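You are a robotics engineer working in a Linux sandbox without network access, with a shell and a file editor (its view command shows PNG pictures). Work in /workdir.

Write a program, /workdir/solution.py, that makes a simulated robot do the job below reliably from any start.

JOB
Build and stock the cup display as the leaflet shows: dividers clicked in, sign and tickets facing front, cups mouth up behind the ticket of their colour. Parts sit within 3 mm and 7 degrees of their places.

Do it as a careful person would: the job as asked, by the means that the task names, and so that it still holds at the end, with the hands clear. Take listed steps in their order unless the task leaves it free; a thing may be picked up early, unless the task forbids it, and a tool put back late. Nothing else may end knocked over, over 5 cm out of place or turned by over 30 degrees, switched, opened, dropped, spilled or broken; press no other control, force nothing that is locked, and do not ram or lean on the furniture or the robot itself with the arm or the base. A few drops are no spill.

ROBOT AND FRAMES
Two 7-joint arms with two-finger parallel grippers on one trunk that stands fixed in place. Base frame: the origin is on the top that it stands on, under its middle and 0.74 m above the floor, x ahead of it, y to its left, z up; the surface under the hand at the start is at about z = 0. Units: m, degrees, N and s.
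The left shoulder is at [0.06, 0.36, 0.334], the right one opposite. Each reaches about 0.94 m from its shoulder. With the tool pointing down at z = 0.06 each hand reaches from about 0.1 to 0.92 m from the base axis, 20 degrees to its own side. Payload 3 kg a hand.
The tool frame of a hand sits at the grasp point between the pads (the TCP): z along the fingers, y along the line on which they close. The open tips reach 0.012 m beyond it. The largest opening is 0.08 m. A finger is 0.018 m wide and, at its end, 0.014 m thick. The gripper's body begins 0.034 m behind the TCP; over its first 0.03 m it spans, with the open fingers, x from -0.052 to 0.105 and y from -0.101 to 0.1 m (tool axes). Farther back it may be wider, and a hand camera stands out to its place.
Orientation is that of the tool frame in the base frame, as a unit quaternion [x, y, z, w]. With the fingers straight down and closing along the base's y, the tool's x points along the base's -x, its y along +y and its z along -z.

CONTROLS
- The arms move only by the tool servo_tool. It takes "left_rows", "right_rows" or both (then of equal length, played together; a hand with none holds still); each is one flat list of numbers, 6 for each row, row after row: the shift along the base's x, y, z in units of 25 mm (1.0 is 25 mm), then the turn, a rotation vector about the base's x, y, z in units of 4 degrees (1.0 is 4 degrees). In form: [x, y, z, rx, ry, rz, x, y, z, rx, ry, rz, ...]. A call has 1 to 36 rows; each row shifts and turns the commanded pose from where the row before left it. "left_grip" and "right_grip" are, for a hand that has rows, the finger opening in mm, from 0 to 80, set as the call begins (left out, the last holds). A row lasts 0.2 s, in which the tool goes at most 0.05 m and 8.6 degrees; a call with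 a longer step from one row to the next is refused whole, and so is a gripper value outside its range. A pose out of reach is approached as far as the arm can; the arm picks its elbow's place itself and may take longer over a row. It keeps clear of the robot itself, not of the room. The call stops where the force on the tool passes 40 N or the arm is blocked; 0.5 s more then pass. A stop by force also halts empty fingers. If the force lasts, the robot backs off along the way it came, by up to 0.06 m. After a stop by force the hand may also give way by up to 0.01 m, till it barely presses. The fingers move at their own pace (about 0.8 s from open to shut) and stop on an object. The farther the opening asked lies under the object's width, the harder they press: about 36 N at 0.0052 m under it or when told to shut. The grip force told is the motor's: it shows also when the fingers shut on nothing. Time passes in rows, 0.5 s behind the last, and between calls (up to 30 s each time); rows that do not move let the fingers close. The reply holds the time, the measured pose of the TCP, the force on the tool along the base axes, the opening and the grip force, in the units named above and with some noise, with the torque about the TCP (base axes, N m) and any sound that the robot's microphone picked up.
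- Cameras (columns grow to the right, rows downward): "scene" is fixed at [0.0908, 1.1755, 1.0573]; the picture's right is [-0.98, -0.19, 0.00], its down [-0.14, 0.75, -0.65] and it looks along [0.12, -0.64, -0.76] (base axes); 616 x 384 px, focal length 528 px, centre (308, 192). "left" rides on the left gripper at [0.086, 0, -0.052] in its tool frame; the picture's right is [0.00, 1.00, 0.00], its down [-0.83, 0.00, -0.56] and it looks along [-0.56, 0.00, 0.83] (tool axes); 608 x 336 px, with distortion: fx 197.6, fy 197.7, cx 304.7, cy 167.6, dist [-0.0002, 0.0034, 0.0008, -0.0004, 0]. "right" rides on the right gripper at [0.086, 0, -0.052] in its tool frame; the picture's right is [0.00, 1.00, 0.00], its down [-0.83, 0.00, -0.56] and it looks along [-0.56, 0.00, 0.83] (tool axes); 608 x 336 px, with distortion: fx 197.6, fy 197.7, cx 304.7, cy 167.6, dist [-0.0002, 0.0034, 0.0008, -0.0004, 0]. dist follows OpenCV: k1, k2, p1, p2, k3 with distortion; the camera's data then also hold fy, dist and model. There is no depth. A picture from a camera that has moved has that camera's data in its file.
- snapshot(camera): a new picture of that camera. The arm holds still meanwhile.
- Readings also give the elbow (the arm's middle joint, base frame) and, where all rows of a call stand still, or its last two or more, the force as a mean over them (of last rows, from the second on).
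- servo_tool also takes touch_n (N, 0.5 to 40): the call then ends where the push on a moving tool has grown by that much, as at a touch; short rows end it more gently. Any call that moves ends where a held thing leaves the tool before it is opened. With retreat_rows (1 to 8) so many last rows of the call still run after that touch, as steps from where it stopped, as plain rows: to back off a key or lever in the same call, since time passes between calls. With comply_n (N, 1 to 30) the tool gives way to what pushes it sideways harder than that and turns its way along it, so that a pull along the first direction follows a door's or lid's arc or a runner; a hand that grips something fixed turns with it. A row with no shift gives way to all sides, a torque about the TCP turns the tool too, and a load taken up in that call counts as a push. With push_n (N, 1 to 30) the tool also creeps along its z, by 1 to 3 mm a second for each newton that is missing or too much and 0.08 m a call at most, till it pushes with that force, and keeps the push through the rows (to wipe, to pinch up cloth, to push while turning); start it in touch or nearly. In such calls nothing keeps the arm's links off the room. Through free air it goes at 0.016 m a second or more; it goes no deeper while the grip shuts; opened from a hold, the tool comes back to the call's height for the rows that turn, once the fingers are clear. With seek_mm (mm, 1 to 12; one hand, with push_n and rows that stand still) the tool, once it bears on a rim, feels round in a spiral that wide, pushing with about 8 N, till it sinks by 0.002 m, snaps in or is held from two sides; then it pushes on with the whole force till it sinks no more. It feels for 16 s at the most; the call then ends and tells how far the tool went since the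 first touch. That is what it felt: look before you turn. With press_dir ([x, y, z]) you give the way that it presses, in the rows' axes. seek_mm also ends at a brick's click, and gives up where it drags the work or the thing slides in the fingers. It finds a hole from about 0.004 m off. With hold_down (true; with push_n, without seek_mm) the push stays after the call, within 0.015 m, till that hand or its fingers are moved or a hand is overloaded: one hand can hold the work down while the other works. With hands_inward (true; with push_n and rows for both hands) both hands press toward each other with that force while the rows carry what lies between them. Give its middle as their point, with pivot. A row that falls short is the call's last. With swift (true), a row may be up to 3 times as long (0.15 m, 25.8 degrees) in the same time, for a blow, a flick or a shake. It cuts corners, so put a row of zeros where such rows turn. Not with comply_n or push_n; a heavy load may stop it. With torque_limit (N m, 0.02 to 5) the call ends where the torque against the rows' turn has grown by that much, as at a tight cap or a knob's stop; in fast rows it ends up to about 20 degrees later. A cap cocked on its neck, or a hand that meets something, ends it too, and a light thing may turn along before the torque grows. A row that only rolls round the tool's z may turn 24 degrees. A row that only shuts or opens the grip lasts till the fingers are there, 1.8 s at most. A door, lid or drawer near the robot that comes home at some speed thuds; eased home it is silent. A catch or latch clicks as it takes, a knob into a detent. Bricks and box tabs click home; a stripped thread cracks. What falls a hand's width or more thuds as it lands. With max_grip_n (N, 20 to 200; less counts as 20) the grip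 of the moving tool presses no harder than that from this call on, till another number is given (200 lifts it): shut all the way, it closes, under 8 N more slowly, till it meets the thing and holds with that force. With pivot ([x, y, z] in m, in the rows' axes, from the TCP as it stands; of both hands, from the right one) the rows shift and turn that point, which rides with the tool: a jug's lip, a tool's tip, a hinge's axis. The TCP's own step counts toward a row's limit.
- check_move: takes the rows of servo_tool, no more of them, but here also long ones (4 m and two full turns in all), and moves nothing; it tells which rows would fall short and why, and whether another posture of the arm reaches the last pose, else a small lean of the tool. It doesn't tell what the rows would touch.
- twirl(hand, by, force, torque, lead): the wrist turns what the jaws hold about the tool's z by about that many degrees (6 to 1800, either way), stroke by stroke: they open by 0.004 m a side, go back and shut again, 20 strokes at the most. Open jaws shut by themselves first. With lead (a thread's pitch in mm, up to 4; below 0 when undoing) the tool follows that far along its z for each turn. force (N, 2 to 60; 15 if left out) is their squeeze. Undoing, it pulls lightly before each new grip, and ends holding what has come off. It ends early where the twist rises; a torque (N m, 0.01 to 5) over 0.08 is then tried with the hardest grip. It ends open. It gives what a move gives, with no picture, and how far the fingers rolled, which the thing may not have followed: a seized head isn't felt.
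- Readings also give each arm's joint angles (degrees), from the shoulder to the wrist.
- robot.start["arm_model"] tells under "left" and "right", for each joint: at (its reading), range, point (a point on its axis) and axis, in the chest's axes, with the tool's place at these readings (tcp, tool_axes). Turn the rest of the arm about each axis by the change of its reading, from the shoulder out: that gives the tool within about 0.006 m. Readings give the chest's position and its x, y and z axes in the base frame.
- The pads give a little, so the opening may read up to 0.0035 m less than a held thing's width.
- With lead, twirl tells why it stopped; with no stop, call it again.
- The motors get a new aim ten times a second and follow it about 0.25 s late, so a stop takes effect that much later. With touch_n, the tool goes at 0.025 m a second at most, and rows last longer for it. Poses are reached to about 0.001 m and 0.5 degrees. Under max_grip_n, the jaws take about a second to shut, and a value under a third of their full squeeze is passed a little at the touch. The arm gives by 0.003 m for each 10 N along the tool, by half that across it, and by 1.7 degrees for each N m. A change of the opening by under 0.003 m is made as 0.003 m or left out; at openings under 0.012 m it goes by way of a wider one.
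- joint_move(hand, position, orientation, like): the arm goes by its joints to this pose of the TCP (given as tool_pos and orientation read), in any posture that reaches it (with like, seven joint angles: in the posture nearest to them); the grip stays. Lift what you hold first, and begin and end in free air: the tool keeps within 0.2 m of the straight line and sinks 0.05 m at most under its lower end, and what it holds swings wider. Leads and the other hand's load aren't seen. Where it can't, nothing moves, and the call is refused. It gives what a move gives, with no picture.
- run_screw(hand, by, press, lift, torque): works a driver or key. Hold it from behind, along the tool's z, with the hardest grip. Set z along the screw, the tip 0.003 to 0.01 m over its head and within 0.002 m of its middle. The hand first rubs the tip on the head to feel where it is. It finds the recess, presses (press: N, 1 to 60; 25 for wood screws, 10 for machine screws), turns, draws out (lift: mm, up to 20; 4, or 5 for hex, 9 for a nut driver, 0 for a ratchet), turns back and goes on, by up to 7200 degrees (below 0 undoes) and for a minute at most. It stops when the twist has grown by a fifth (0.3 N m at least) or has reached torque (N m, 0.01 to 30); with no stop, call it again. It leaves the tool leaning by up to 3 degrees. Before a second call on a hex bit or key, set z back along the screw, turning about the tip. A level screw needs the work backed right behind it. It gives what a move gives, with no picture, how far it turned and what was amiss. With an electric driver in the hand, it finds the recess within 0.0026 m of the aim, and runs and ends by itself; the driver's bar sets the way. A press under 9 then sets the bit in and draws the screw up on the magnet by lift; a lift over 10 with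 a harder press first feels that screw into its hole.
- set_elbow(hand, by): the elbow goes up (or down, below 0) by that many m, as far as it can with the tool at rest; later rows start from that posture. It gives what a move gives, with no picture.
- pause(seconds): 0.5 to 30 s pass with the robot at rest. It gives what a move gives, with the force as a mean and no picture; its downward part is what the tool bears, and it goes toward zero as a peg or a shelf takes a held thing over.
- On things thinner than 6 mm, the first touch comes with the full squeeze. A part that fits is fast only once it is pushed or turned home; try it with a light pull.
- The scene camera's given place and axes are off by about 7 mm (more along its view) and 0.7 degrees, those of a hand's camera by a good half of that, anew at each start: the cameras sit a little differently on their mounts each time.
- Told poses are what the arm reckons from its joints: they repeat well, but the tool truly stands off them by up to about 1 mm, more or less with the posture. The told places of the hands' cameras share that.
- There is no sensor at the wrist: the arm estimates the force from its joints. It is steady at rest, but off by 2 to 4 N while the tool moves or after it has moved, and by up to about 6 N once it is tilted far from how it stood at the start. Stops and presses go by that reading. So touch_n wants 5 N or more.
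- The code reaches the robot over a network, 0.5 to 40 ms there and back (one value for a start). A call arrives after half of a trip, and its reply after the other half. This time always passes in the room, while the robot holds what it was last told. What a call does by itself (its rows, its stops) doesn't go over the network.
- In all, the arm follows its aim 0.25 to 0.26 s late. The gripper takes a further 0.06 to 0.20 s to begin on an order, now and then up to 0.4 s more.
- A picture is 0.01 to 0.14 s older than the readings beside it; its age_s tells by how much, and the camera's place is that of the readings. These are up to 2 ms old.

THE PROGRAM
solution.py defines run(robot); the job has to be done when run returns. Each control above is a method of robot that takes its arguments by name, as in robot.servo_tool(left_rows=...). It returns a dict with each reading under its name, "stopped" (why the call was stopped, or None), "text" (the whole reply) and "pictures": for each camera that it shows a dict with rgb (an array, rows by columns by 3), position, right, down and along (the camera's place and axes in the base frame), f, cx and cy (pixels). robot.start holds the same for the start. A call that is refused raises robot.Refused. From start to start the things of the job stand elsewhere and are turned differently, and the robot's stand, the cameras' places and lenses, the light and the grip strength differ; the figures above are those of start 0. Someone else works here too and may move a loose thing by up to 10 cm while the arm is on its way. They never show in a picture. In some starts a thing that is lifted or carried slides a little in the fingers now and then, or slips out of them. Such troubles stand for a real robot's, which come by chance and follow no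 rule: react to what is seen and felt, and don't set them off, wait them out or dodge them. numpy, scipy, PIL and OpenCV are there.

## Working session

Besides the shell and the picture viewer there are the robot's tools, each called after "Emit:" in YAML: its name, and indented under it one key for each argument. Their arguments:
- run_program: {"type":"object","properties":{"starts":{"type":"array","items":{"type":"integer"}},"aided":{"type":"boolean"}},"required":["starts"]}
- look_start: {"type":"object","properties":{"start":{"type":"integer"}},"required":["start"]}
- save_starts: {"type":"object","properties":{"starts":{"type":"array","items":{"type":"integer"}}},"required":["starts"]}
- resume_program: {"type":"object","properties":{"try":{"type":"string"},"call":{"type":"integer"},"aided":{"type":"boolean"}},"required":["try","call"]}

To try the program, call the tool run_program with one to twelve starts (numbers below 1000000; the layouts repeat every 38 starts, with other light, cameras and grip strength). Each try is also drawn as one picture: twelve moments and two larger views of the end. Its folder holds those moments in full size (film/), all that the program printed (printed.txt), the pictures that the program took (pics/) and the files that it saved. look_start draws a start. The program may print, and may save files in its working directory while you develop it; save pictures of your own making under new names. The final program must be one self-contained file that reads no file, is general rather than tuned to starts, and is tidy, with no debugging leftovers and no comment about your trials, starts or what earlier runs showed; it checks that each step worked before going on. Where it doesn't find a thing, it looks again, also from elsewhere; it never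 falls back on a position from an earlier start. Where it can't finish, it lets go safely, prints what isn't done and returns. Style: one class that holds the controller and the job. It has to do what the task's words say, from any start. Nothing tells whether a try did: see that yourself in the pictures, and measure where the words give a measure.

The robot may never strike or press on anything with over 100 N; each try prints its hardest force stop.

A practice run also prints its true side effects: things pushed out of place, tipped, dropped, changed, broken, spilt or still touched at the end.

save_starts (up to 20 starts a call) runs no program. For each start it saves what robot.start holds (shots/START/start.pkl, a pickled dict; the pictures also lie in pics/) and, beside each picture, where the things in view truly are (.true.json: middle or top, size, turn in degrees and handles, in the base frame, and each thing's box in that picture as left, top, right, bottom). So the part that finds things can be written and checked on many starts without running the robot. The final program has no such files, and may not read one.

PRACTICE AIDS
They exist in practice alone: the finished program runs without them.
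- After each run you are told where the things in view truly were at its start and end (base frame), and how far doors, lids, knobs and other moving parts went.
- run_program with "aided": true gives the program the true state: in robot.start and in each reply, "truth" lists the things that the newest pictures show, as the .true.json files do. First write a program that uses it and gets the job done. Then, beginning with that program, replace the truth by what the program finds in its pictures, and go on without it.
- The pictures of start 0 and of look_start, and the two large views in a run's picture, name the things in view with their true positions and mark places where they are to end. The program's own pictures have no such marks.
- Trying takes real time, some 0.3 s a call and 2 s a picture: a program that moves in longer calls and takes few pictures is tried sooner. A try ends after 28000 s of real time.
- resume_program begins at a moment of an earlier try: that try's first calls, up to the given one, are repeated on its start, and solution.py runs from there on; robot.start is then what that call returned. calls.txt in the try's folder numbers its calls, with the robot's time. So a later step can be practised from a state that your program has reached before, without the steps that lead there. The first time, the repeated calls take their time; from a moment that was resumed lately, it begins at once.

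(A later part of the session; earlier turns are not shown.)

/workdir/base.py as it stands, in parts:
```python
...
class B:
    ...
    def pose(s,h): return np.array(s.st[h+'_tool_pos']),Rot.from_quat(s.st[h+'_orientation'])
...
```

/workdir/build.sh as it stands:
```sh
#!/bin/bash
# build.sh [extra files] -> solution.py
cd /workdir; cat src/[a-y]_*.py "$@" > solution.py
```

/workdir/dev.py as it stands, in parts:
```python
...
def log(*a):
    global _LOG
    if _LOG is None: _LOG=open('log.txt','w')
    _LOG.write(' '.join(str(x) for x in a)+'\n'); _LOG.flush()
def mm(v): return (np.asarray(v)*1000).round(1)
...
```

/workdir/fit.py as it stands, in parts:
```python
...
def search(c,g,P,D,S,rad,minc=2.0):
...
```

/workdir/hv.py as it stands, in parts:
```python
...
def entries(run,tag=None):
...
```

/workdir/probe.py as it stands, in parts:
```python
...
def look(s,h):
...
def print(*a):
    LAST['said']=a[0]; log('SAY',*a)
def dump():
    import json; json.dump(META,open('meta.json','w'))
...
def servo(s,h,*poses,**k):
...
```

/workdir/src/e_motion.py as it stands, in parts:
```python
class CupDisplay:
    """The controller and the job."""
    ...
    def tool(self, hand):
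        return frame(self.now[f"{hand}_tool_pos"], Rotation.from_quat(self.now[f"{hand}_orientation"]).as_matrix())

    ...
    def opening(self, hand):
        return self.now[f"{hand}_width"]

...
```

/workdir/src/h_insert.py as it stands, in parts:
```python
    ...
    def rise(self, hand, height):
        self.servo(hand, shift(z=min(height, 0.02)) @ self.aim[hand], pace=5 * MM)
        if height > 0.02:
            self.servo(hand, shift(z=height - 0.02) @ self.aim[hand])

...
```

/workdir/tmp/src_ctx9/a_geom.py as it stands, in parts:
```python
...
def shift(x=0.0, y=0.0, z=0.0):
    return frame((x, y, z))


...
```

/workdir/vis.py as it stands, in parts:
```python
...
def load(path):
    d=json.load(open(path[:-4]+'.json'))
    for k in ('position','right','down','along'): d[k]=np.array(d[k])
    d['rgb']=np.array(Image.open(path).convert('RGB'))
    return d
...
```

```bash
cd /workdir && grep -n -B4 -A22 -m1 "slipped" runs/048_start109/log.txt | cut -c1-220; echo; grep -n -B6 -A12 -m1 "slipped" runs/048_start103/log.txt | cut -c1-220
```

```text
19-  placed divider [0.3,-0.3,0.0] y-0 t0 fit [0. 0. 0.] share 0.57 True 
20-[221s 348r] divider  [209.1 191.3] r w4 lean0 at[25,0,14] op20 to [301.7  65.3] side1 c0.4
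21-  seen divider [-0.1,-0.4,0.0] y-0 t0 share 0.66
22-  ! r [233.  197.6 107.1] e [0. 0. 0.] [0. 0. 0.] F [0 0 0] w 0.0 stopped in row 2 (right hand): the held thing left the tool; the commanded pose is now the measured one 
23:SAY Setback: a divider slipped out of the right hand.
24-  RECOVER 234s Setback: a divider slipped out of the right hand. stopped in row 2 (right hand): the held thing left the tool; the commanded pose is now the [('r', array([233. , 197.6, 107.1]), np.float64(0.0))]
25-    truth cup green [ 292. -137.   30.] (-39.0, 0) off 59.4 now 59.4
26-    truth divider None [210. 216.   4.] (104.0, 96) off 208.1 now 0.9
27-    missing []
28-[250s 385r] divider  [209.7 216.9] r w46 lean96 at[0,-8,0] op60 -> w4 lean24 at[40,0,14] op20 to [301.7  65.3] side1 c1.0
29-  seen divider [0.4,0.0,-0.1] y-0 t96 share 0.82
30-    feel True left 3.9 [(0.1, 2)]
31-    feel True [5.2 0.1 1.4] [(0.1, 7)]
32-    feel False [-3.3 -0.1  4.4] []
33-    along False [ 1.7 -0.1  5.1]
34-    feel True [ 1.8 -0.1 10.1] [(2.7, 1), (0.4, 5)]
35-    feel True left 5.9 [(0.1, 4)]
36-    press 67.1 [-5  1 22] ['heard: snap']
37-  placed divider [0.3,-0.3,0.0] y-0 t0 fit [0. 0. 0.] share 0.82 True 
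38-[334s 499r] divider  [287.4 409.2] l w46 lean96 at[0,-8,0] op60 -> w4 lean24 at[-40,0,14] op20 to [301.6 135.3] side-1 c2.1
39-  seen divider ? share 0.74
40-    feel True left 3.9 [(0.0, 9)]
41-SAY Setback: a divider slipped out of the left hand.
42-  RECOVER 372s Setback: a divider slipped out of the left hand. stopped (left hand): the held thing left the tool; the commanded pose is now the measured  [('l', array([197.6, 890.4, 275.2]), np.float64(2.8))]
43-      far divider 3 [200. 896.] []
44-    truth cup green [ 292. -137.   30.] (-39.0, 0) off 59.4 now 0.7
45-    missing ['divider']

1-SURVEY tray [302.  -69.6] 0.05 missing [] maxerr 1.7 unmatched 0 fixtures 37 lying 1 86s 196r
2-[86s 199r] divider  [286.7 204.1] l w4 lean0 at[25,0,14] op20 to [ 302.1 -174.6] side1 c1.9
3-  seen divider [-0.7,0.0,0.0] y-0 t0 share 0.55
4:SAY Setback: a divider slipped out of the left hand.
5-  RECOVER 139s Setback: a divider slipped out of the left hand. stopped (left hand): the held thing left the tool; the commanded pose is now the measured  [('l', array([ 275.9, -100.3,  291.1]), np.float64(0.0))]
6-      far divider 3 [ 250. -100.] [([310, -194, 14], 108, 0.81)]
7-      close divider 3 [ 310. -194.] [([309, -195, 14], 108, 0.77)]
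8-    truth divider None [ 309. -194.   14.] (72.0, 106) off 316.3 now 0.9
9-    missing []
10-[184s 304r] divider  [ 309.4 -194.6] l w46 lean108 at[14,-9,-3] op60 -> w4 lean12 at[-40,0,14] op20 to [ 302.1 -174.6] side-1 c1.3
11-  seen divider [-0.0,-0.3,-0.4] y-18 t106 share 0.82
12-    feel False left 0.1 []
13-    feel True [ 5.2  0.1 -0.3] [(0.1, 7)]
14-    feel False [-3.4  0.6  4.3] []
15-    along False [-0.7 -0.1  4.4]
16-    feel True [-1.4 -0.1 10.8] [(0.3, 5)]
```

```bash
cd /workdir && awk '$2>628 && $2<712' runs/048_start102/calls.txt | awk '{printf "%s:%s:%s ", $1,$2,substr($4,1,2)}'; echo; grep -A18 -m1 -E "^\[.*ticket red" runs/048_start102/log.txt | tail -4 | cut -c1-200; head -c 1500 hv.py
```

```text
412:628.2:se 413:629.2:se 414:629.9:se 415:629.9:sn 416:631.9:se 417:634.3:jo 418:635.5:jo 419:636.2:se 420:636.2:sn 421:637.8:se 422:640.7:se 423:642.1:se 424:642.8:se 425:644.3:se 426:645.2:se 427:648.0:jo 428:650.4:jo 429:652.5:se 430:656.1:se 431:657.0:se 432:657.7:se 433:659.0:se 434:660.8:se 435:661.7:se 436:662.5:se 437:663.5:se 438:665.0:se 439:665.9:se 440:666.6:se 441:667.5:se 442:669.0:se 443:669.9:se 444:670.6:se 445:671.5:se 446:672.9:se 447:673.8:se 448:674.5:se 449:675.6:se 450:677.1:se 451:678.0:se 452:678.7:se 453:679.8:se 454:681.2:se 455:682.1:se 456:682.9:se 457:683.9:se 458:685.0:se 459:685.9:se 460:686.6:se 461:687.5:se 462:689.0:se 463:689.9:se 464:690.6:se 465:691.5:se 466:693.1:se 467:694.0:se 468:694.7:se 469:695.8:se 470:697.5:se 471:700.0:se 472:702.3:se 473:703.4:se 474:704.3:se 475:705.8:se 476:706.7:se 477:707.4:se 478:707.4:sn 479:709.7:se 480:710.6:se 481:711.7:jo 
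    SLID -4.1
  placed ticket ? fit [3.1 5.9 0. ] share 0.42 False 
[707s 1051r] ticket red [198.1 403.2] r w52 lean20 at[0,-4,20] op54 to [204.1 400.1] side-1 c4.6
  seen ticket ? share 0.41
from sight import *
import json
def entries(run,tag=None):
    M=json.load(open(f'/workdir/runs/{run}/meta.json')); P=list(pictures(run))
    P=P[-len(M):] if len(P)>len(M) and all(m['h']==h for m,(h,_) in zip(M,P[-len(M):])) else P
    out=[]
    for m,(h,d) in zip(M,P):
        if tag and m['tag'] not in tag: continue
        assert h==m['h']
        tool=np.array(m['tool']) if 'tool' in m else told(d)@inverse(CAMERA); mount=inverse(tool)@np.array(m['pose'])
        v=view_of(h,d,tool,mount,m['opening'],hand_spheres(m['opening'])); v.rgb=d['rgb']; v.name=d['name']; v.m=m; v.d=d; v.mount=mount
        v.truth=[thing(k,np.array(p),c) for k,c,p,r in m['truth']]
        v.things=[thing(k,np.array(p),c) for k,c,p,r in m['things']]
        for t,r in zip(v.things,m['things']): t.place=r[3]
        out.append(v)
    return out
```

```bash
cd /workdir && cat > x6.py <<'EOF'
def run(robot):
    s=CupDisplay(robot); h='right'
    def rel(tag):
        s.look(h); t=[t for t in s.truth if t.kind=='ticket' and t.colour=='red']
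        log(tag,mm(s.tool(h)[:3,3]),[(mm(t.pose[:3,3]-s.tool(h)[:3,3]),t.raw) for t in t],mm(s.opening(h)))
    try:
        rel('now'); s.rise(h,.02); rel('up')
        for k in range(12):
            s.servo(h,shift(z=.02)@s.aim[h],s.aim[h],pace=.005); rel(f'{s.now["time_s"]:.0f}')
    except BaseException: log('CRASH',_tb.format_exc()[-700:])
    dump()
EOF
./build.sh dev.py probe.py x6.py
```

```text
(no output)
```

Emit:
resume_program:
  try: "048_start102"
  call: 444
  aided: true

```text
start 102: the program ran to its end; ended at 708 s after 41 calls; force stops 0; side effects: none; picture: runs/049_start102/film.png
truly, at the start (base frame, m): front stop middle [0.153, 0.146, 0.03], turned -73.0 degrees; red price ticket middle [0.127, 0.067, 0.023], turned -73.0 degrees; small red cup middle [0.35, 0.06, 0.03], turned -90.0 degrees; small red cup middle [0.551, 0.031, 0.03], turned -138.0 degrees; front stop middle [0.173, 0.081, 0.03], turned -73.0 degrees; yellow price ticket middle [0.146, 0.002, 0.023], turned -73.0 degrees; small yellow cup middle [0.308, -0.07, 0.03], turned -26.0 degrees; small yellow cup middle [0.463, 0.152, 0.03], turned -97.0 degrees; front stop middle [0.192, 0.016, 0.03], turned -73.0 degrees; green price ticket middle [0.107, 0.132, 0.023], turned -73.0 degrees; small green cup middle [0.35, 0.148, 0.03], turned -40.0 degrees; small green cup middle [0.434, 0.032, 0.03], turned -74.0 degrees; header sign middle [0.461, 0.483, 0.08], turned -90.0 degrees; lane divider middle [0.282, 0.507, 0.023], turned -83.0 degrees; lane divider middle [0.241, 0.57, 0.023], turned -90.0 degrees; lane divider middle [0.229, 0.613, 0.023], turned -95.0 degrees
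truly, at the end (base frame, m): front stop middle [0.226, 0.33, 0.031], turned -90.0 degrees; red price ticket middle [0.202, 0.423, 0.021], turned -105.0 degrees; small red cup middle [0.35, 0.06, 0.03], turned -90.0 degrees; small red cup middle [0.551, 0.031, 0.03], turned -138.0 degrees; front stop middle [0.226, 0.26, 0.031], turned -90.0 degrees; yellow price ticket middle [0.204, 0.33, 0.024], turned -90.0 degrees; small yellow cup middle [0.308, -0.07, 0.03], turned -26.0 degrees; small yellow cup middle [0.463, 0.152, 0.03], turned -97.0 degrees; front stop middle [0.226, 0.4, 0.031], turned -90.0 degrees; green price ticket middle [0.204, 0.26, 0.024], turned -90.0 degrees; small green cup middle [0.35, 0.148, 0.03], turned -40.0 degrees; small green cup middle [0.434, 0.032, 0.03], turned -74.0 degrees; header sign middle [0.461, 0.483, 0.08], turned -90.0 degrees; lane divider middle [0.302, 0.365, 0.029], turned -90.0 degrees; lane divider middle [0.302, 0.295, 0.029], turned -90.0 degrees; lane divider middle [0.302, 0.435, 0.029], turned -90.0 degrees
```

```bash
cd /workdir && cut -c1-150 runs/049_start102/log.txt; ls runs/049_start102/pics | tail -4
```

```text
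now [209.  398.2  64.8] [(array([ -8. ,   2.8, -25.8]), (-90.0, 8))] 51.0
up [209.1 398.2  84.5] [(array([ -8.1,   2.8, -26.5]), (-90.0, 8))] 51.0
  ! r [208.9 398.2 100.8] e [0. 0. 0.] [0. 0. 0.] F [-1 -1 -1] w 7.5 stopped in row 4 (right hand): the held thing left the tool; the commanded pose i
671 [208.9 398.2 100.6] [(array([ -6.9,  24.8, -79.6]), (-105.0, 90))] 0.0
675 [208.9 398.1 100.7] [(array([ -6.9,  24.9, -79.7]), (-105.0, 90))] 0.0
678 [208.9 398.3 100.6] [(array([ -6.9,  24.7, -79.6]), (-105.0, 90))] 0.0
681 [208.9 398.3 100.8] [(array([ -6.9,  24.7, -79.8]), (-105.0, 90))] 0.0
684 [208.9 398.4 100.7] [(array([ -6.9,  24.6, -79.7]), (-105.0, 90))] 0.0
688 [208.8 398.2 100.6] [(array([ -6.8,  24.8, -79.6]), (-105.0, 90))] 0.0
691 [209.1 398.3 100.8] [(array([ -7.1,  24.7, -79.8]), (-105.0, 90))] 0.0
694 [209.2 398.3 100.6] [(array([ -7.2,  24.7, -79.6]), (-105.0, 90))] 0.0
697 [209.2 398.5 100.6] [(array([ -7.2,  24.5, -79.6]), (-105.0, 90))] 0.0
700 [209.1 398.4 100.7] [(array([ -7.1,  24.6, -79.7]), (-105.0, 90))] 0.0
704 [208.9 398.4 100.6] [(array([ -6.9,  24.6, -79.6]), (-105.0, 90))] 0.0
707 [209.1 398.1 100.7] [(array([ -7.1,  24.9, -79.7]), (-105.0, 90))] 0.0
530_right.json
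530_right.png
533_right.json
533_right.png
```

```bash
cd /workdir && cat > st.py <<'EOF'
import re,glob,sys,collections
C=collections.Counter(); S=collections.defaultdict(list)
for f in sorted(sum((glob.glob(f'runs/{p}_*/log.txt') for p in sys.argv[1:]),[])):
    for b in re.split(r'\n(?=\[\d+s)',open(f).read())[1:]:
        h=b.split('\n')[0]; k=h.split()[2]; w=re.findall(r' w(\d+) ',h); key=(k,'>'.join(w)); C[key]+=1
        m=re.search(r'SLID (\S+)',b); n=len(re.findall(r'feel True \[ ?-',b)); say=re.search(r'SAY Setback: (.*)',b); bad=re.search(r'placed.*False',b)
        if (m and abs(float(m[1]))>2.9) or n>2 or bad or (say and 'SLIP' not in b): S[key].append(f"{f[5:8]}:{f.split('start')[1].split('/')[0]}"+(f" sl{m[1]}" if m else '')+(f" p{n}" if n>1 else '')+(' off' if bad else '')+(' '+say[1][-22:] if say else ''))
for k in sorted(C): print(k,C[k],'; '.join(S[k]))
EOF
python3 st.py 036 040 042 045 048
```

```text
('cup', '3') 184 036:43 off; 036:48 off; 036:51 eft hand missed a cup.; 036:53 ng a cup to its place.; 036:54 ght hand missed a cup.; 036:58 eft hand missed a cup.; 040:63 off; 040:63 ght hand missed a cup.; 045:22 ght hand missed a cup.; 048:100 not show where it was.; 048:101 off; 048:101 ng a cup to its place.; 048:102 out of the right hand.; 048:105  out of the left hand.; 048:107 ght hand missed a cup.; 048:110 off
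('divider', '4') 116 042:65 ider did not click in.; 042:65 ething above its slot.; 042:65 ething above its slot.; 042:65 ething above its slot.; 042:65 ething above its slot.; 042:65 ething above its slot.; 045:14  out of the left hand.; 045:9 sl-17.4; 048:103  out of the left hand.; 048:109 out of the right hand.; 048:111 sl-16.8
('divider', '46>4') 30 036:57 der in the other hand.; 036:57 der in the other hand.; 036:57 der in the other hand.; 036:57 der in the other hand.; 036:57 der in the other hand.; 036:57 der in the other hand.; 042:50 der in the other hand.; 042:50 der in the other hand.; 042:50 der in the other hand.; 042:50 der in the other hand.; 042:50 der in the other hand.; 042:50 der in the other hand.; 042:50 der in the other hand.; 045:14 not show where it was.; 045:14  out of the left hand.; 045:14  out of the left hand.; 045:14  out of the left hand.; 045:3 hand missed a divider.; 048:108 not show where it was.; 048:109  out of the left hand.
('sign', '4') 24 
('stop', '5') 61 045:14 g a stop to its place.
('stop', '52') 42 045:9 sl-5.5 t the end of its slot.; 048:102 sl-2.3 p4
('ticket', '5') 8 045:9  hand missed a ticket.
('ticket', '52') 127 036:40 cket jams in its slot.; 036:43 ething above its slot.; 036:43  hand missed a ticket.; 036:43 sl-2.1 a ticket to its place.; 036:47 cket jams in its slot.; 036:48 cket jams in its slot.; 036:48 o longer where it was.; 036:48 o longer where it was.; 036:48 o longer where it was.; 036:48 o longer where it was.; 036:48 o longer where it was.; 036:53 p4; 036:53 cket jams in its slot.; 036:54 sl-3.2; 036:55 cket jams in its slot.; 036:55 cket jams in its slot.; 036:57  hand missed a ticket.; 036:57  hand missed a ticket.; 036:57  hand missed a ticket.; 036:57 as stopped on its way.; 036:57  hand missed a ticket.;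 036:57  hand missed a ticket.; 036:58 p2 cket jams in its slot.; 036:58 cket jams in its slot.; 040:40 t where it was let go.; 040:47 t where it was let go.; 040:63 t where it was let go.; 040:63 p4 t where it was let go.; 040:63 p3; 040:64 t where it was let go.; 045:22 t the end of its slot.; 045:9 a ticket to its place.; 048:101 p4; 048:102 sl-4.1 p9 off; 048:102  hand missed a ticket.; 048:103 way for the right arm.; 048:104 p4; 048:105  hand missed a ticket.; 048:105 p3; 048:111 sl-3.2
```

```bash
cd /workdir && python3 - <<'EOF'
import json,glob,numpy as np
for f in sorted(glob.glob('runs/0[34]*/meta.json')):
    M=json.load(open(f)); D={}
    for m in M:
        for k,c,p,r in m['truth']:
            if k=='divider' and abs(p[2][3]-.029)<.0015 and abs(p[0][3]-.302)<.004: D[round(p[1][3]/.035)]=r[0]
    h=open(f.replace('meta.json','log.txt')).read().count('-> w')
    if h or any(v>0 for v in D.values()): print(f[5:-10],h,[int(v) for v in D.values()],end=' | ')
EOF
echo; for s in 100 101 110; do grep -E "press|feel True.*\(.*, [3-9][0-9]\)" runs/048_start$s/log.txt | cut -c1-60 | tr '\n' ';'; echo; done; grep -A3 -B6 "no way to bring a cup" runs/048_start101/log.txt | head -12 | cut -c1-200
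```

```text
034_start12 5 [-90, -90, -90] | 034_start19 4 [-90, -90] | 034_start3 1 [-90, -90, -90] | 034_start6 1 [-90, -90, -90] | 035_start1 1 [-90, -90, -90] | 035_start12 5 [-90, -90] | 035_start19 2 [-90, -90, -90] | 035_start25 1 [-90, -90, -90, -90] | 035_start32 1 [-90, -90, -90, -90] | 035_start33 1 [-90, -90, -90] | 035_start6 1 [-90, -90, -90] | 036_start57 6 [-90, -90, -90] | 042_start41 1 [-90, -90, -90] | 042_start50 8 [-90, -90, -90] | 044_start50 1 [] | 045_start14 6 [-90, -90, -90] | 045_start3 2 [-90, -90] | 048_start101 1 [-90, -90, -90] | 048_start103 2 [90, -90, -90, -90] | 048_start108 2 [-90, -90, -90] | 048_start109 2 [-90, -90, -90] | 
    press 66.8 [-5  2 30] ['heard: snap'];    press 66.8 [-9  0 25] ['heard: snap'];    press 66.9 [ 0 -1  1] ['heard: snap'];    press 67.0 [-7  2 30] ['heard: snap'];
    press 66.8 [-7  2 28] ['heard: snap'];    press 66.9 [0 1 2] ['heard: snap'];    press 64.2 [-1 -3 27] ['heard: snap'];    press 66.5 [-4 -3 24] ['heard: snap'];
    press 66.7 [-5 -1 29] ['heard: snap'];    press 66.6 [1 0 3] ['heard: snap'];    press 64.6 [-1 -2 31] ['heard: snap'];    press 67.0 [-6 -2 26] ['heard: snap'];
  placed cup [-0.0,0.0,0.0] y0 t0 fit [ 1.  -0.1  0. ] share 0.77 True 
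[1014s 1542r] cup green [476.7 180.9] r w3 lean8 at[-18,18,22] op15 to [337.1 360. ] side0 c1.0
  seen cup [1.0,-0.4,0.0] y0 t0 share 0.77
    feel True left 3.1 [(0.1, 4)]
  placed cup [0.6,0.9,0.0] y0 t0 fit [0.9 0.2 0. ] share 0.97 True 
REVIEW [] open 1 seen 14
SAY Setback: no way to bring a cup to its place.
  RECOVER 1066s Setback: no way to bring a cup to its place.  [('l', array([387.6, 430.2, 271.5]), np.float64(79.5))]
    missing []
SAY Setback: no way to bring a cup to its place.
  RECOVER 1079s Setback: no way to bring a cup to its place.  [('l', array([422.3, 360.3, 271.3]), np.float64(79.5))]
    missing []
```

```bash
cd /workdir && cat > held.py <<'EOF'
_ins2=CupDisplay.insert
def insert(s,hand,end,side):
    s.tag='held'; s.look(hand); dump(); return _ins2(s,hand,end,side)
CupDisplay.insert=insert
EOF
./build.sh dev.py probe.py held.py
```

```text
(no output)
```

Emit:
run_program:
  starts: [112,113,114,115,116,117,118,119]
  aided: true

```text
start 112: the program ran to its end; ended at 1005 s after 701 calls; force stops 0; side effects: none; picture: runs/050_start112/film.png
truly, at the start (base frame, m): front stop middle [0.231, -0.175, 0.03], turned -85.0 degrees; red price ticket middle [0.189, -0.247, 0.023], turned -85.0 degrees; small red cup middle [0.35, -0.24, 0.03], turned -90.0 degrees; small red cup middle [0.464, -0.334, 0.03], turned -100.0 degrees; front stop middle [0.237, -0.243, 0.03], turned -85.0 degrees; yellow price ticket middle [0.195, -0.315, 0.023], turned -85.0 degrees; small yellow cup middle [0.332, -0.371, 0.03], turned -76.0 degrees; small yellow cup middle [0.463, -0.103, 0.03], turned -83.0 degrees; front stop middle [0.243, -0.311, 0.03], turned -85.0 degrees; green price ticket middle [0.183, -0.18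, 0.023], turned -85.0 degrees; small green cup middle [0.35, -0.152, 0.03], turned -40.0 degrees; small green cup middle [0.458, -0.212, 0.03], turned -67.0 degrees; header sign middle [0.445, 0.331, 0.08], turned -87.0 degrees; lane divider middle [0.168, 0.178, 0.023], turned -89.0 degrees; lane divider middle [0.224, 0.255, 0.023], turned -71.0 degrees; lane divider middle [0.295, 0.317, 0.023], turned -88.0 degrees
truly, at the end (base frame, m): front stop middle [0.226, 0.101, 0.031], turned -90.0 degrees; red price ticket middle [0.204, 0.101, 0.024], turned -90.0 degrees; small red cup middle [0.267, 0.1, 0.036], turned 150.0 degrees; small red cup middle [0.338, 0.1, 0.036], turned 140.0 degrees; front stop middle [0.226, 0.031, 0.031], turned -90.0 degrees; yellow price ticket middle [0.204, 0.03, 0.024], turned -90.0 degrees; small yellow cup middle [0.267, 0.031, 0.036], turned 165.0 degrees; small yellow cup middle [0.337, 0.029, 0.036], turned 160.0 degrees; front stop middle [0.226, -0.04, 0.031], turned -90.0 degrees; green price ticket middle [0.204, -0.039, 0.024], turned -90.0 degrees; small green cup middle [0.267, -0.04, 0.036], turned -161.0 degrees; small green cup middle [0.337, -0.04, 0.036], turned 175.0 degrees; header sign middle [0.381, 0.03, 0.081], turned -90.0 degrees; lane divider middle [0.302, -0.005, 0.029], turned -90.0 degrees; lane divider middle [0.302, 0.065, 0.029], turned -90.0 degrees; lane divider middle [0.302, 0.135, 0.029], turned -90.0 degrees

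start 113: the program ran to its end; ended at 904 s after 624 calls; force stops 0; side effects: none; picture: runs/050_start113/film.png
truly, at the start (base frame, m): front stop middle [0.248, -0.177, 0.03], turned -93.0 degrees; red price ticket middle [0.197, -0.242, 0.023], turned -93.0 degrees; small red cup middle [0.35, -0.24, 0.03], turned -90.0 degrees; small red cup middle [0.454, -0.359, 0.03], turned -114.0 degrees; front stop middle [0.245, -0.245, 0.03], turned -93.0 degrees; yellow price ticket middle [0.193, -0.31, 0.023], turned -93.0 degrees; small yellow cup middle [0.344, -0.348, 0.03], turned -83.0 degrees; small yellow cup middle [0.458, -0.065, 0.03], turned -75.0 degrees; front stop middle [0.241, -0.313, 0.03], turned -93.0 degrees; green price ticket middle [0.2, -0.174, 0.023], turned -93.0 degrees; small green cup middle [0.335, -0.152, 0.03], turned -43.0 degrees; small green cup middle [0.446, -0.263, 0.03], turned -67.0 degrees; header sign middle [0.447, 0.322, 0.08], turned -112.0 degrees; lane divider middle [0.2, 0.198, 0.023], turned -82.0 degrees; lane divider middle [0.281, 0.258, 0.023], turned -106.0 degrees; lane divider middle [0.273, 0.314, 0.023], turned -85.0 degrees
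truly, at the end (base frame, m): front stop middle [0.226, 0.1, 0.031], turned -90.0 degrees; red price ticket middle [0.204, 0.1, 0.024], turned -90.0 degrees; small red cup middle [0.267, 0.101, 0.036], turned 150.0 degrees; small red cup middle [0.336, 0.099, 0.036], turned 125.0 degrees; front stop middle [0.226, 0.03, 0.031], turned -90.0 degrees; yellow price ticket middle [0.204, 0.03, 0.024], turned -90.0 degrees; small yellow cup middle [0.267, 0.029, 0.036], turned 158.0 degrees; small yellow cup middle [0.337, 0.03, 0.036], turned 165.0 degrees; front stop middle [0.226, -0.04, 0.031], turned -90.0 degrees; green price ticket middle [0.204, -0.04, 0.024], turned -90.0 degrees; small green cup middle [0.266, -0.039, 0.036], turned -164.0 degrees; small green cup middle [0.337, -0.039, 0.036], turned 171.0 degrees; header sign middle [0.382, 0.03, 0.081], turned -90.0 degrees; lane divider middle [0.302, -0.005, 0.029], turned -90.0 degrees; lane divider middle [0.302, 0.065, 0.029], turned -90.0 degrees; lane divider middle [0.302, 0.135, 0.029], turned -90.0 degrees

start 114: the program ran to its end; ended at 1025 s after 700 calls; force stops 0; side effects: none; picture: runs/050_start114/film.png
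truly, at the start (base frame, m): front stop middle [0.183, 0.147, 0.03], turned -62.0 degrees; red price ticket middle [0.172, 0.065, 0.023], turned -62.0 degrees; small red cup middle [0.35, 0.06, 0.03], turned -90.0 degrees; small red cup middle [0.536, 0.076, 0.03], turned -97.0 degrees; front stop middle [0.214, 0.087, 0.03], turned -62.0 degrees; yellow price ticket middle [0.203, 0.004, 0.023], turned -62.0 degrees; small yellow cup middle [0.352, -0.036, 0.03], turned -78.0 degrees; small yellow cup middle [0.445, 0.186, 0.03], turned -99.0 degrees; front stop middle [0.246, 0.027, 0.03], turned -62.0 degrees; green price ticket middle [0.14, 0.125, 0.023], turned -62.0 degrees; small green cup middle [0.35, 0.148, 0.03], turned -40.0 degrees; small green cup middle [0.442, 0.056, 0.03], turned -76.0 degrees; header sign middle [0.448, 0.523, 0.08], turned -86.0 degrees; lane divider middle [0.312, 0.508, 0.023], turned -80.0 degrees; lane divider middle [0.205, 0.578, 0.023], turned -91.0 degrees; lane divider middle [0.267, 0.62, 0.023], turned -93.0 degrees
truly, at the end (base frame, m): front stop middle [0.226, 0.329, 0.031], turned -90.0 degrees; red price ticket middle [0.204, 0.4, 0.024], turned -90.0 degrees; small red cup middle [0.268, 0.4, 0.036], turned 150.0 degrees; small red cup middle [0.337, 0.4, 0.036], turned -9.0 degrees; front stop middle [0.226, 0.259, 0.031], turned -90.0 degrees; yellow price ticket middle [0.204, 0.329, 0.024], turned -90.0 degrees; small yellow cup middle [0.268, 0.33, 0.036], turned 163.0 degrees; small yellow cup middle [0.337, 0.33, 0.036], turned 138.0 degrees; front stop middle [0.226, 0.399, 0.031], turned -90.0 degrees; green price ticket middle [0.204, 0.259, 0.024], turned -90.0 degrees; small green cup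 middle [0.268, 0.26, 0.036], turned -161.0 degrees; small green cup middle [0.337, 0.26, 0.036], turned 165.0 degrees; header sign middle [0.381, 0.329, 0.081], turned -90.0 degrees; lane divider middle [0.302, 0.435, 0.029], turned -90.0 degrees; lane divider middle [0.302, 0.295, 0.029], turned -90.0 degrees; lane divider middle [0.302, 0.225, 0.029], turned -90.0 degrees

start 115: the program ran to its end; ended at 1054 s after 661 calls; force stops 0; side effects: none; picture: runs/050_start115/film.png
truly, at the start (base frame, m): front stop middle [0.159, 0.107, 0.03], turned -58.0 degrees; red price ticket middle [0.155, 0.024, 0.023], turned -58.0 degrees; small red cup middle [0.35, 0.06, 0.03], turned -90.0 degrees; small red cup middle [0.554, 0.011, 0.03], turned -121.0 degrees; front stop middle [0.196, 0.05, 0.03], turned -58.0 degrees; yellow price ticket middle [0.191, -0.034, 0.023], turned -58.0 degrees; small yellow cup middle [0.317, -0.059, 0.03], turned -81.0 degrees; small yellow cup middle [0.448, 0.215, 0.03], turned -93.0 degrees; front stop middle [0.232, -0.008, 0.03], turned -58.0 degrees; green price ticket middle [0.119, 0.081, 0.023], turned -58.0 degrees; small green cup middle [0.35, 0.148, 0.03], turned -40.0 degrees; small green cup middle [0.512, 0.117, 0.03], turned -55.0 degrees; header sign middle [0.429, 0.627, 0.08], turned -78.0 degrees; lane divider middle [0.221, 0.487, 0.023], turned -90.0 degrees; lane divider middle [0.288, 0.541, 0.023], turned -89.0 degrees; lane divider middle [0.266, 0.6, 0.004], turned 86.0 degrees
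truly, at the end (base frame, m): front stop middle [0.226, 0.33, 0.031], turned -90.0 degrees; red price ticket middle [0.204, 0.4, 0.024], turned -90.0 degrees; small red cup middle [0.268, 0.4, 0.036], turned 149.0 degrees; small red cup middle [0.337, 0.4, 0.036], turned 180.0 degrees; front stop middle [0.226, 0.26, 0.031], turned -90.0 degrees; yellow price ticket middle [0.204, 0.329, 0.024], turned -90.0 degrees; small yellow cup middle [0.267, 0.33, 0.036], turned 161.0 degrees; small yellow cup middle [0.337, 0.33, 0.036], turned 145.0 degrees; front stop middle [0.226, 0.4, 0.031], turned -90.0 degrees; green price ticket middle [0.204, 0.26, 0.024], turned -90.0 degrees; small green cup middle [0.337, 0.261, 0.036], turned -161.0 degrees; small green cup middle [0.267, 0.26, 0.036], turned -173.0 degrees; header sign middle [0.381, 0.33, 0.081], turned -90.0 degrees; lane divider middle [0.302, 0.365, 0.029], turned -90.0 degrees; lane divider middle [0.302, 0.295, 0.029], turned -90.0 degrees; lane divider middle [0.302, 0.435, 0.029], turned -90.0 degrees

start 116: the program ran to its end; ended at 954 s after 642 calls; force stops 0; side effects: none; picture: runs/050_start116/film.png
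truly, at the start (base frame, m): front stop middle [0.179, 0.136, 0.03], turned -96.0 degrees; red price ticket middle [0.124, 0.073, 0.023], turned -96.0 degrees; small red cup middle [0.336, 0.057, 0.03], turned -87.0 degrees; small red cup middle [0.562, 0.087, 0.03], turned -109.0 degrees; front stop middle [0.172, 0.068, 0.03], turned -96.0 degrees; yellow price ticket middle [0.117, 0.006, 0.023], turned -96.0 degrees; small yellow cup middle [0.33, -0.044, 0.03], turned -94.0 degrees; small yellow cup middle [0.453, 0.155, 0.03], turned -87.0 degrees; front stop middle [0.165, 0.001, 0.03], turned -96.0 degrees; green price ticket middle [0.132, 0.141, 0.023], turned -96.0 degrees; small green cup middle [0.318, 0.145, 0.03], turned -37.0 degrees; small green cup middle [0.46, 0.019, 0.03], turned -76.0 degrees; header sign middle [0.434, 0.598, 0.08], turned -97.0 degrees; lane divider middle [0.192, 0.504, 0.023], turned -72.0 degrees; lane divider middle [0.307, 0.571, 0.023], turned -87.0 degrees; lane divider middle [0.302, 0.617, 0.023], turned -98.0 degrees
truly, at the end (base frame, m): front stop middle [0.226, 0.26, 0.031], turned -90.0 degrees; red price ticket middle [0.204, 0.4, 0.024], turned -90.0 degrees; small red cup middle [0.267, 0.4, 0.036], turned 154.0 degrees; small red cup middle [0.337, 0.401, 0.036], turned -17.0 degrees; front stop middle [0.226, 0.33, 0.031], turned -90.0 degrees; yellow price ticket middle [0.204, 0.329, 0.024], turned -90.0 degrees; small yellow cup middle [0.267, 0.33, 0.036], turned 145.0 degrees; small yellow cup middle [0.338, 0.33, 0.036], turned 153.0 degrees; front stop middle [0.226, 0.4, 0.031], turned -90.0 degrees; green price ticket middle [0.204, 0.26, 0.024], turned -90.0 degrees; small green cup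 middle [0.268, 0.261, 0.036], turned -158.0 degrees; small green cup middle [0.337, 0.26, 0.036], turned 164.0 degrees; header sign middle [0.381, 0.33, 0.081], turned -90.0 degrees; lane divider middle [0.302, 0.365, 0.029], turned -90.0 degrees; lane divider middle [0.302, 0.435, 0.029], turned -90.0 degrees; lane divider middle [0.302, 0.295, 0.029], turned -90.0 degrees

start 117: the program ran to its end; ended at 1506 s after 1209 calls; force stops 0; side effects: none; picture: runs/050_start117/film.png
truly, at the start (base frame, m): front stop middle [0.215, -0.101, 0.03], turned -127.0 degrees; red price ticket middle [0.136, -0.127, 0.023], turned -127.0 degrees; small red cup middle [0.35, -0.14, 0.03], turned -90.0 degrees; small red cup middle [0.521, -0.243, 0.03], turned -93.0 degrees; front stop middle [0.174, -0.156, 0.03], turned -127.0 degrees; yellow price ticket middle [0.095, -0.182, 0.023], turned -127.0 degrees; small yellow cup middle [0.302, -0.263, 0.03], turned -83.0 degrees; small yellow cup middle [0.452, -0.024, 0.03], turned -112.0 degrees; front stop middle [0.134, -0.211, 0.03], turned -127.0 degrees; green price ticket middle [0.176, -0.073, 0.023], turned -127.0 degrees; small green cup middle [0.348, -0.052, 0.03], turned -43.0 degrees; small green cup middle [0.446, -0.13, 0.03], turned -92.0 degrees; header sign middle [0.454, 0.43, 0.08], turned -74.0 degrees; lane divider middle [0.262, 0.294, 0.004], turned -88.0 degrees; lane divider middle [0.275, 0.359, 0.023], turned -90.0 degrees; lane divider middle [0.298, 0.389, 0.023], turned -92.0 degrees
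truly, at the end (base frame, m): front stop middle [0.226, 0.13, 0.031], turned -90.0 degrees; red price ticket middle [0.204, 0.2, 0.024], turned -90.0 degrees; small red cup middle [0.267, 0.199, 0.036], turned 150.0 degrees; small red cup middle [0.337, 0.199, 0.036], turned 148.0 degrees; front stop middle [0.226, 0.2, 0.031], turned -90.0 degrees; yellow price ticket middle [0.204, 0.13, 0.024], turned -90.0 degrees; small yellow cup middle [0.266, 0.129, 0.036], turned 159.0 degrees; small yellow cup middle [0.337, 0.13, 0.036], turned 171.0 degrees; front stop middle [0.226, 0.06, 0.031], turned -90.0 degrees; green price ticket middle [0.204, 0.06, 0.024], turned -90.0 degrees; small green cup middle [0.267, 0.06, 0.036], turned -163.0 degrees; small green cup middle [0.337, 0.059, 0.036], turned 149.0 degrees; header sign middle [0.383, 0.394, 0.012], turned -74.0 degrees; lane divider middle [0.302, 0.235, 0.029], turned -90.0 degrees; lane divider middle [0.302, 0.165, 0.029], turned -90.0 degrees; lane divider middle [0.302, 0.095, 0.029], turned -90.0 degrees

start 118: the program ran to its end; ended at 905 s after 615 calls; force stops 0; side effects: none; picture: runs/050_start118/film.png
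truly, at the start (base frame, m): front stop middle [0.239, -0.226, 0.03], turned -86.0 degrees; red price ticket middle [0.196, -0.297, 0.023], turned -86.0 degrees; small red cup middle [0.35, -0.29, 0.03], turned -90.0 degrees; small red cup middle [0.491, -0.394, 0.03], turned -87.0 degrees; front stop middle [0.244, -0.293, 0.03], turned -86.0 degrees; yellow price ticket middle [0.201, -0.365, 0.023], turned -86.0 degrees; small yellow cup middle [0.358, -0.396, 0.03], turned -70.0 degrees; small yellow cup middle [0.45, -0.177, 0.03], turned -83.0 degrees; front stop middle [0.249, -0.361, 0.03], turned -86.0 degrees; green price ticket middle [0.191, -0.229, 0.023], turned -86.0 degrees; small green cup middle [0.347, -0.203, 0.03], turned -37.0 degrees; small green cup middle [0.442, -0.29, 0.03], turned -65.0 degrees; header sign middle [0.429, 0.266, 0.08], turned -96.0 degrees; lane divider middle [0.274, 0.172, 0.023], turned -89.0 degrees; lane divider middle [0.256, 0.201, 0.023], turned -90.0 degrees; lane divider middle [0.308, 0.137, 0.023], turned -86.0 degrees
truly, at the end (base frame, m): front stop middle [0.226, 0.05, 0.031], turned -90.0 degrees; red price ticket middle [0.204, 0.05, 0.024], turned -90.0 degrees; small red cup middle [0.267, 0.05, 0.036], turned 150.0 degrees; small red cup middle [0.337, 0.05, 0.036], turned -177.0 degrees; front stop middle [0.226, -0.02, 0.031], turned -90.0 degrees; yellow price ticket middle [0.204, -0.02, 0.024], turned -90.0 degrees; small yellow cup middle [0.267, -0.02, 0.036], turned 170.0 degrees; small yellow cup middle [0.337, -0.021, 0.036], turned 158.0 degrees; front stop middle [0.226, -0.09, 0.031], turned -90.0 degrees; green price ticket middle [0.204, -0.09, 0.024], turned -90.0 degrees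; small green cup middle [0.267, -0.09, 0.036], turned -158.0 degrees; small green cup middle [0.336, -0.09, 0.036], turned -156.0 degrees; header sign middle [0.381, -0.019, 0.081], turned -90.0 degrees; lane divider middle [0.302, 0.085, 0.029], turned -90.0 degrees; lane divider middle [0.302, 0.015, 0.029], turned -90.0 degrees; lane divider middle [0.302, -0.055, 0.029], turned -90.0 degrees

start 119: the program ran to its end; ended at 1076 s after 726 calls; force stops 0; side effects: none; picture: runs/050_start119/film.png
truly, at the start (base frame, m): front stop middle [0.194, -0.091, 0.03], turned -94.0 degrees; red price ticket middle [0.142, -0.156, 0.023], turned -94.0 degrees; small red cup middle [0.35, -0.14, 0.03], turned -90.0 degrees; small red cup middle [0.441, -0.258, 0.03], turned -81.0 degrees; front stop middle [0.19, -0.159, 0.03], turned -94.0 degrees; yellow price ticket middle [0.138, -0.224, 0.023], turned -94.0 degrees; small yellow cup middle [0.345, -0.269, 0.03], turned -48.0 degrees; small yellow cup middle [0.457, -0.015, 0.03], turned 94.0 degrees; front stop middle [0.186, -0.227, 0.03], turned -94.0 degrees; green price ticket middle [0.146, -0.088, 0.023], turned -94.0 degrees; small green cup middle [0.35, -0.052, 0.03], turned -40.0 degrees; small green cup middle [0.524, -0.126, 0.03], turned -95.0 degrees; header sign middle [0.406, 0.435, 0.08], turned -91.0 degrees; lane divider middle [0.291, 0.3, 0.023], turned -79.0 degrees; lane divider middle [0.271, 0.359, 0.023], turned -98.0 degrees; lane divider middle [0.253, 0.406, 0.023], turned -82.0 degrees
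truly, at the end (base frame, m): front stop middle [0.227, 0.2, 0.031], turned -90.0 degrees; red price ticket middle [0.204, 0.2, 0.024], turned -90.0 degrees; small red cup middle [0.267, 0.199, 0.036], turned 150.0 degrees; small red cup middle [0.337, 0.2, 0.036], turned 160.0 degrees; front stop middle [0.226, 0.13, 0.031], turned -90.0 degrees; yellow price ticket middle [0.204, 0.13, 0.024], turned -90.0 degrees; small yellow cup middle [0.337, 0.13, 0.036], turned -167.0 degrees; small yellow cup middle [0.267, 0.13, 0.036], turned -26.0 degrees; front stop middle [0.226, 0.06, 0.031], turned -90.0 degrees; green price ticket middle [0.204, 0.06, 0.024], turned -90.0 degrees; small green cup middle [0.267, 0.061, 0.036], turned -162.0 degrees; small green cup middle [0.337, 0.061, 0.036], turned 144.0 degrees; header sign middle [0.382, 0.13, 0.081], turned -90.0 degrees; lane divider middle [0.303, 0.025, 0.029], turned -90.0 degrees; lane divider middle [0.302, 0.095, 0.029], turned -90.0 degrees; lane divider middle [0.302, 0.235, 0.029], turned -90.0 degrees
```

```bash
cd /workdir; python3 st.py 050; grep -A10 -m1 -E "^\[.*sign" runs/050_start117/log.txt | cut -c1-210; cat > hv2.py <<'EOF'
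from hv import *
V=[v for r in sys.argv[1:] for v in entries(r,('held',))]
tiles=[]
for v in V:
    k=v.m['load'][0]; t=cv2.resize(np.ascontiguousarray(v.rgb[60:336,184:424,::-1]),None,fx=.9,fy=.9); cv2.putText(t,k,(2,12),0,.4,(0,255,255)); tiles.append(t)
while len(tiles)%6: tiles.append(0*tiles[0])
cv2.imwrite('/workdir/tmp/v.png',np.vstack([np.hstack(tiles[i:i+6]) for i in range(0,len(tiles),6)]))
EOF
python3 hv2.py 050_start114 050_start116
```

```text
('cup', '3') 51 050:112 eft hand missed a cup.; 050:114 eft hand missed a cup.; 050:117 out of the right hand.
('divider', '4') 31 
('divider', '46>4') 3 050:117 hand missed a divider.
('sign', '4') 9 050:112 off; 050:117  out of the left hand.
('stop', '5') 15 050:117 sl-10.3
('stop', '52') 9 050:114 sl-3.1
('ticket', '5') 2 
('ticket', '52') 24 050:115 sl-3.2
[1041s 1457r] sign  [454.4 430.1] l w4 lean0 at[-70,0,60] op20 to [383.  129.7] side-1 c0.8
  seen sign [0.6,0.7,0.0] y-0 t2 share 0.92
  ! l [472.6 362.1 220.1] e [0. 0. 0.] [0. 0. 0.] F [-2  0  0] w 0.0 stopped in row 2 (left hand): the held thing left the tool; the commanded pose is now the measured one 
SAY Setback: a sign slipped out of the left hand.
  RECOVER 1056s Setback: a sign slipped out of the left hand. stopped in row 2 (left hand): the held thing left the tool; the commanded pose is now the  [('l', array([472.6, 362.1, 220.1]), np.float64(0.0))]
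      far sign 3 [455. 430.] [([376, 290, 99], 0, 0.33)]
      close sign 3 [376. 290.] []
    truth sign None [383. 394.  12.] (-74.0, 97) off 1000 now 1000
    missing ['sign']
SAY Setback: no way to bring a sign to its place.
  RECOVER 1140s Setback: no way to bring a sign to its place.  [('r', array([ 471.9, -105.4,  290.9]), np.float64(80.0))]
```

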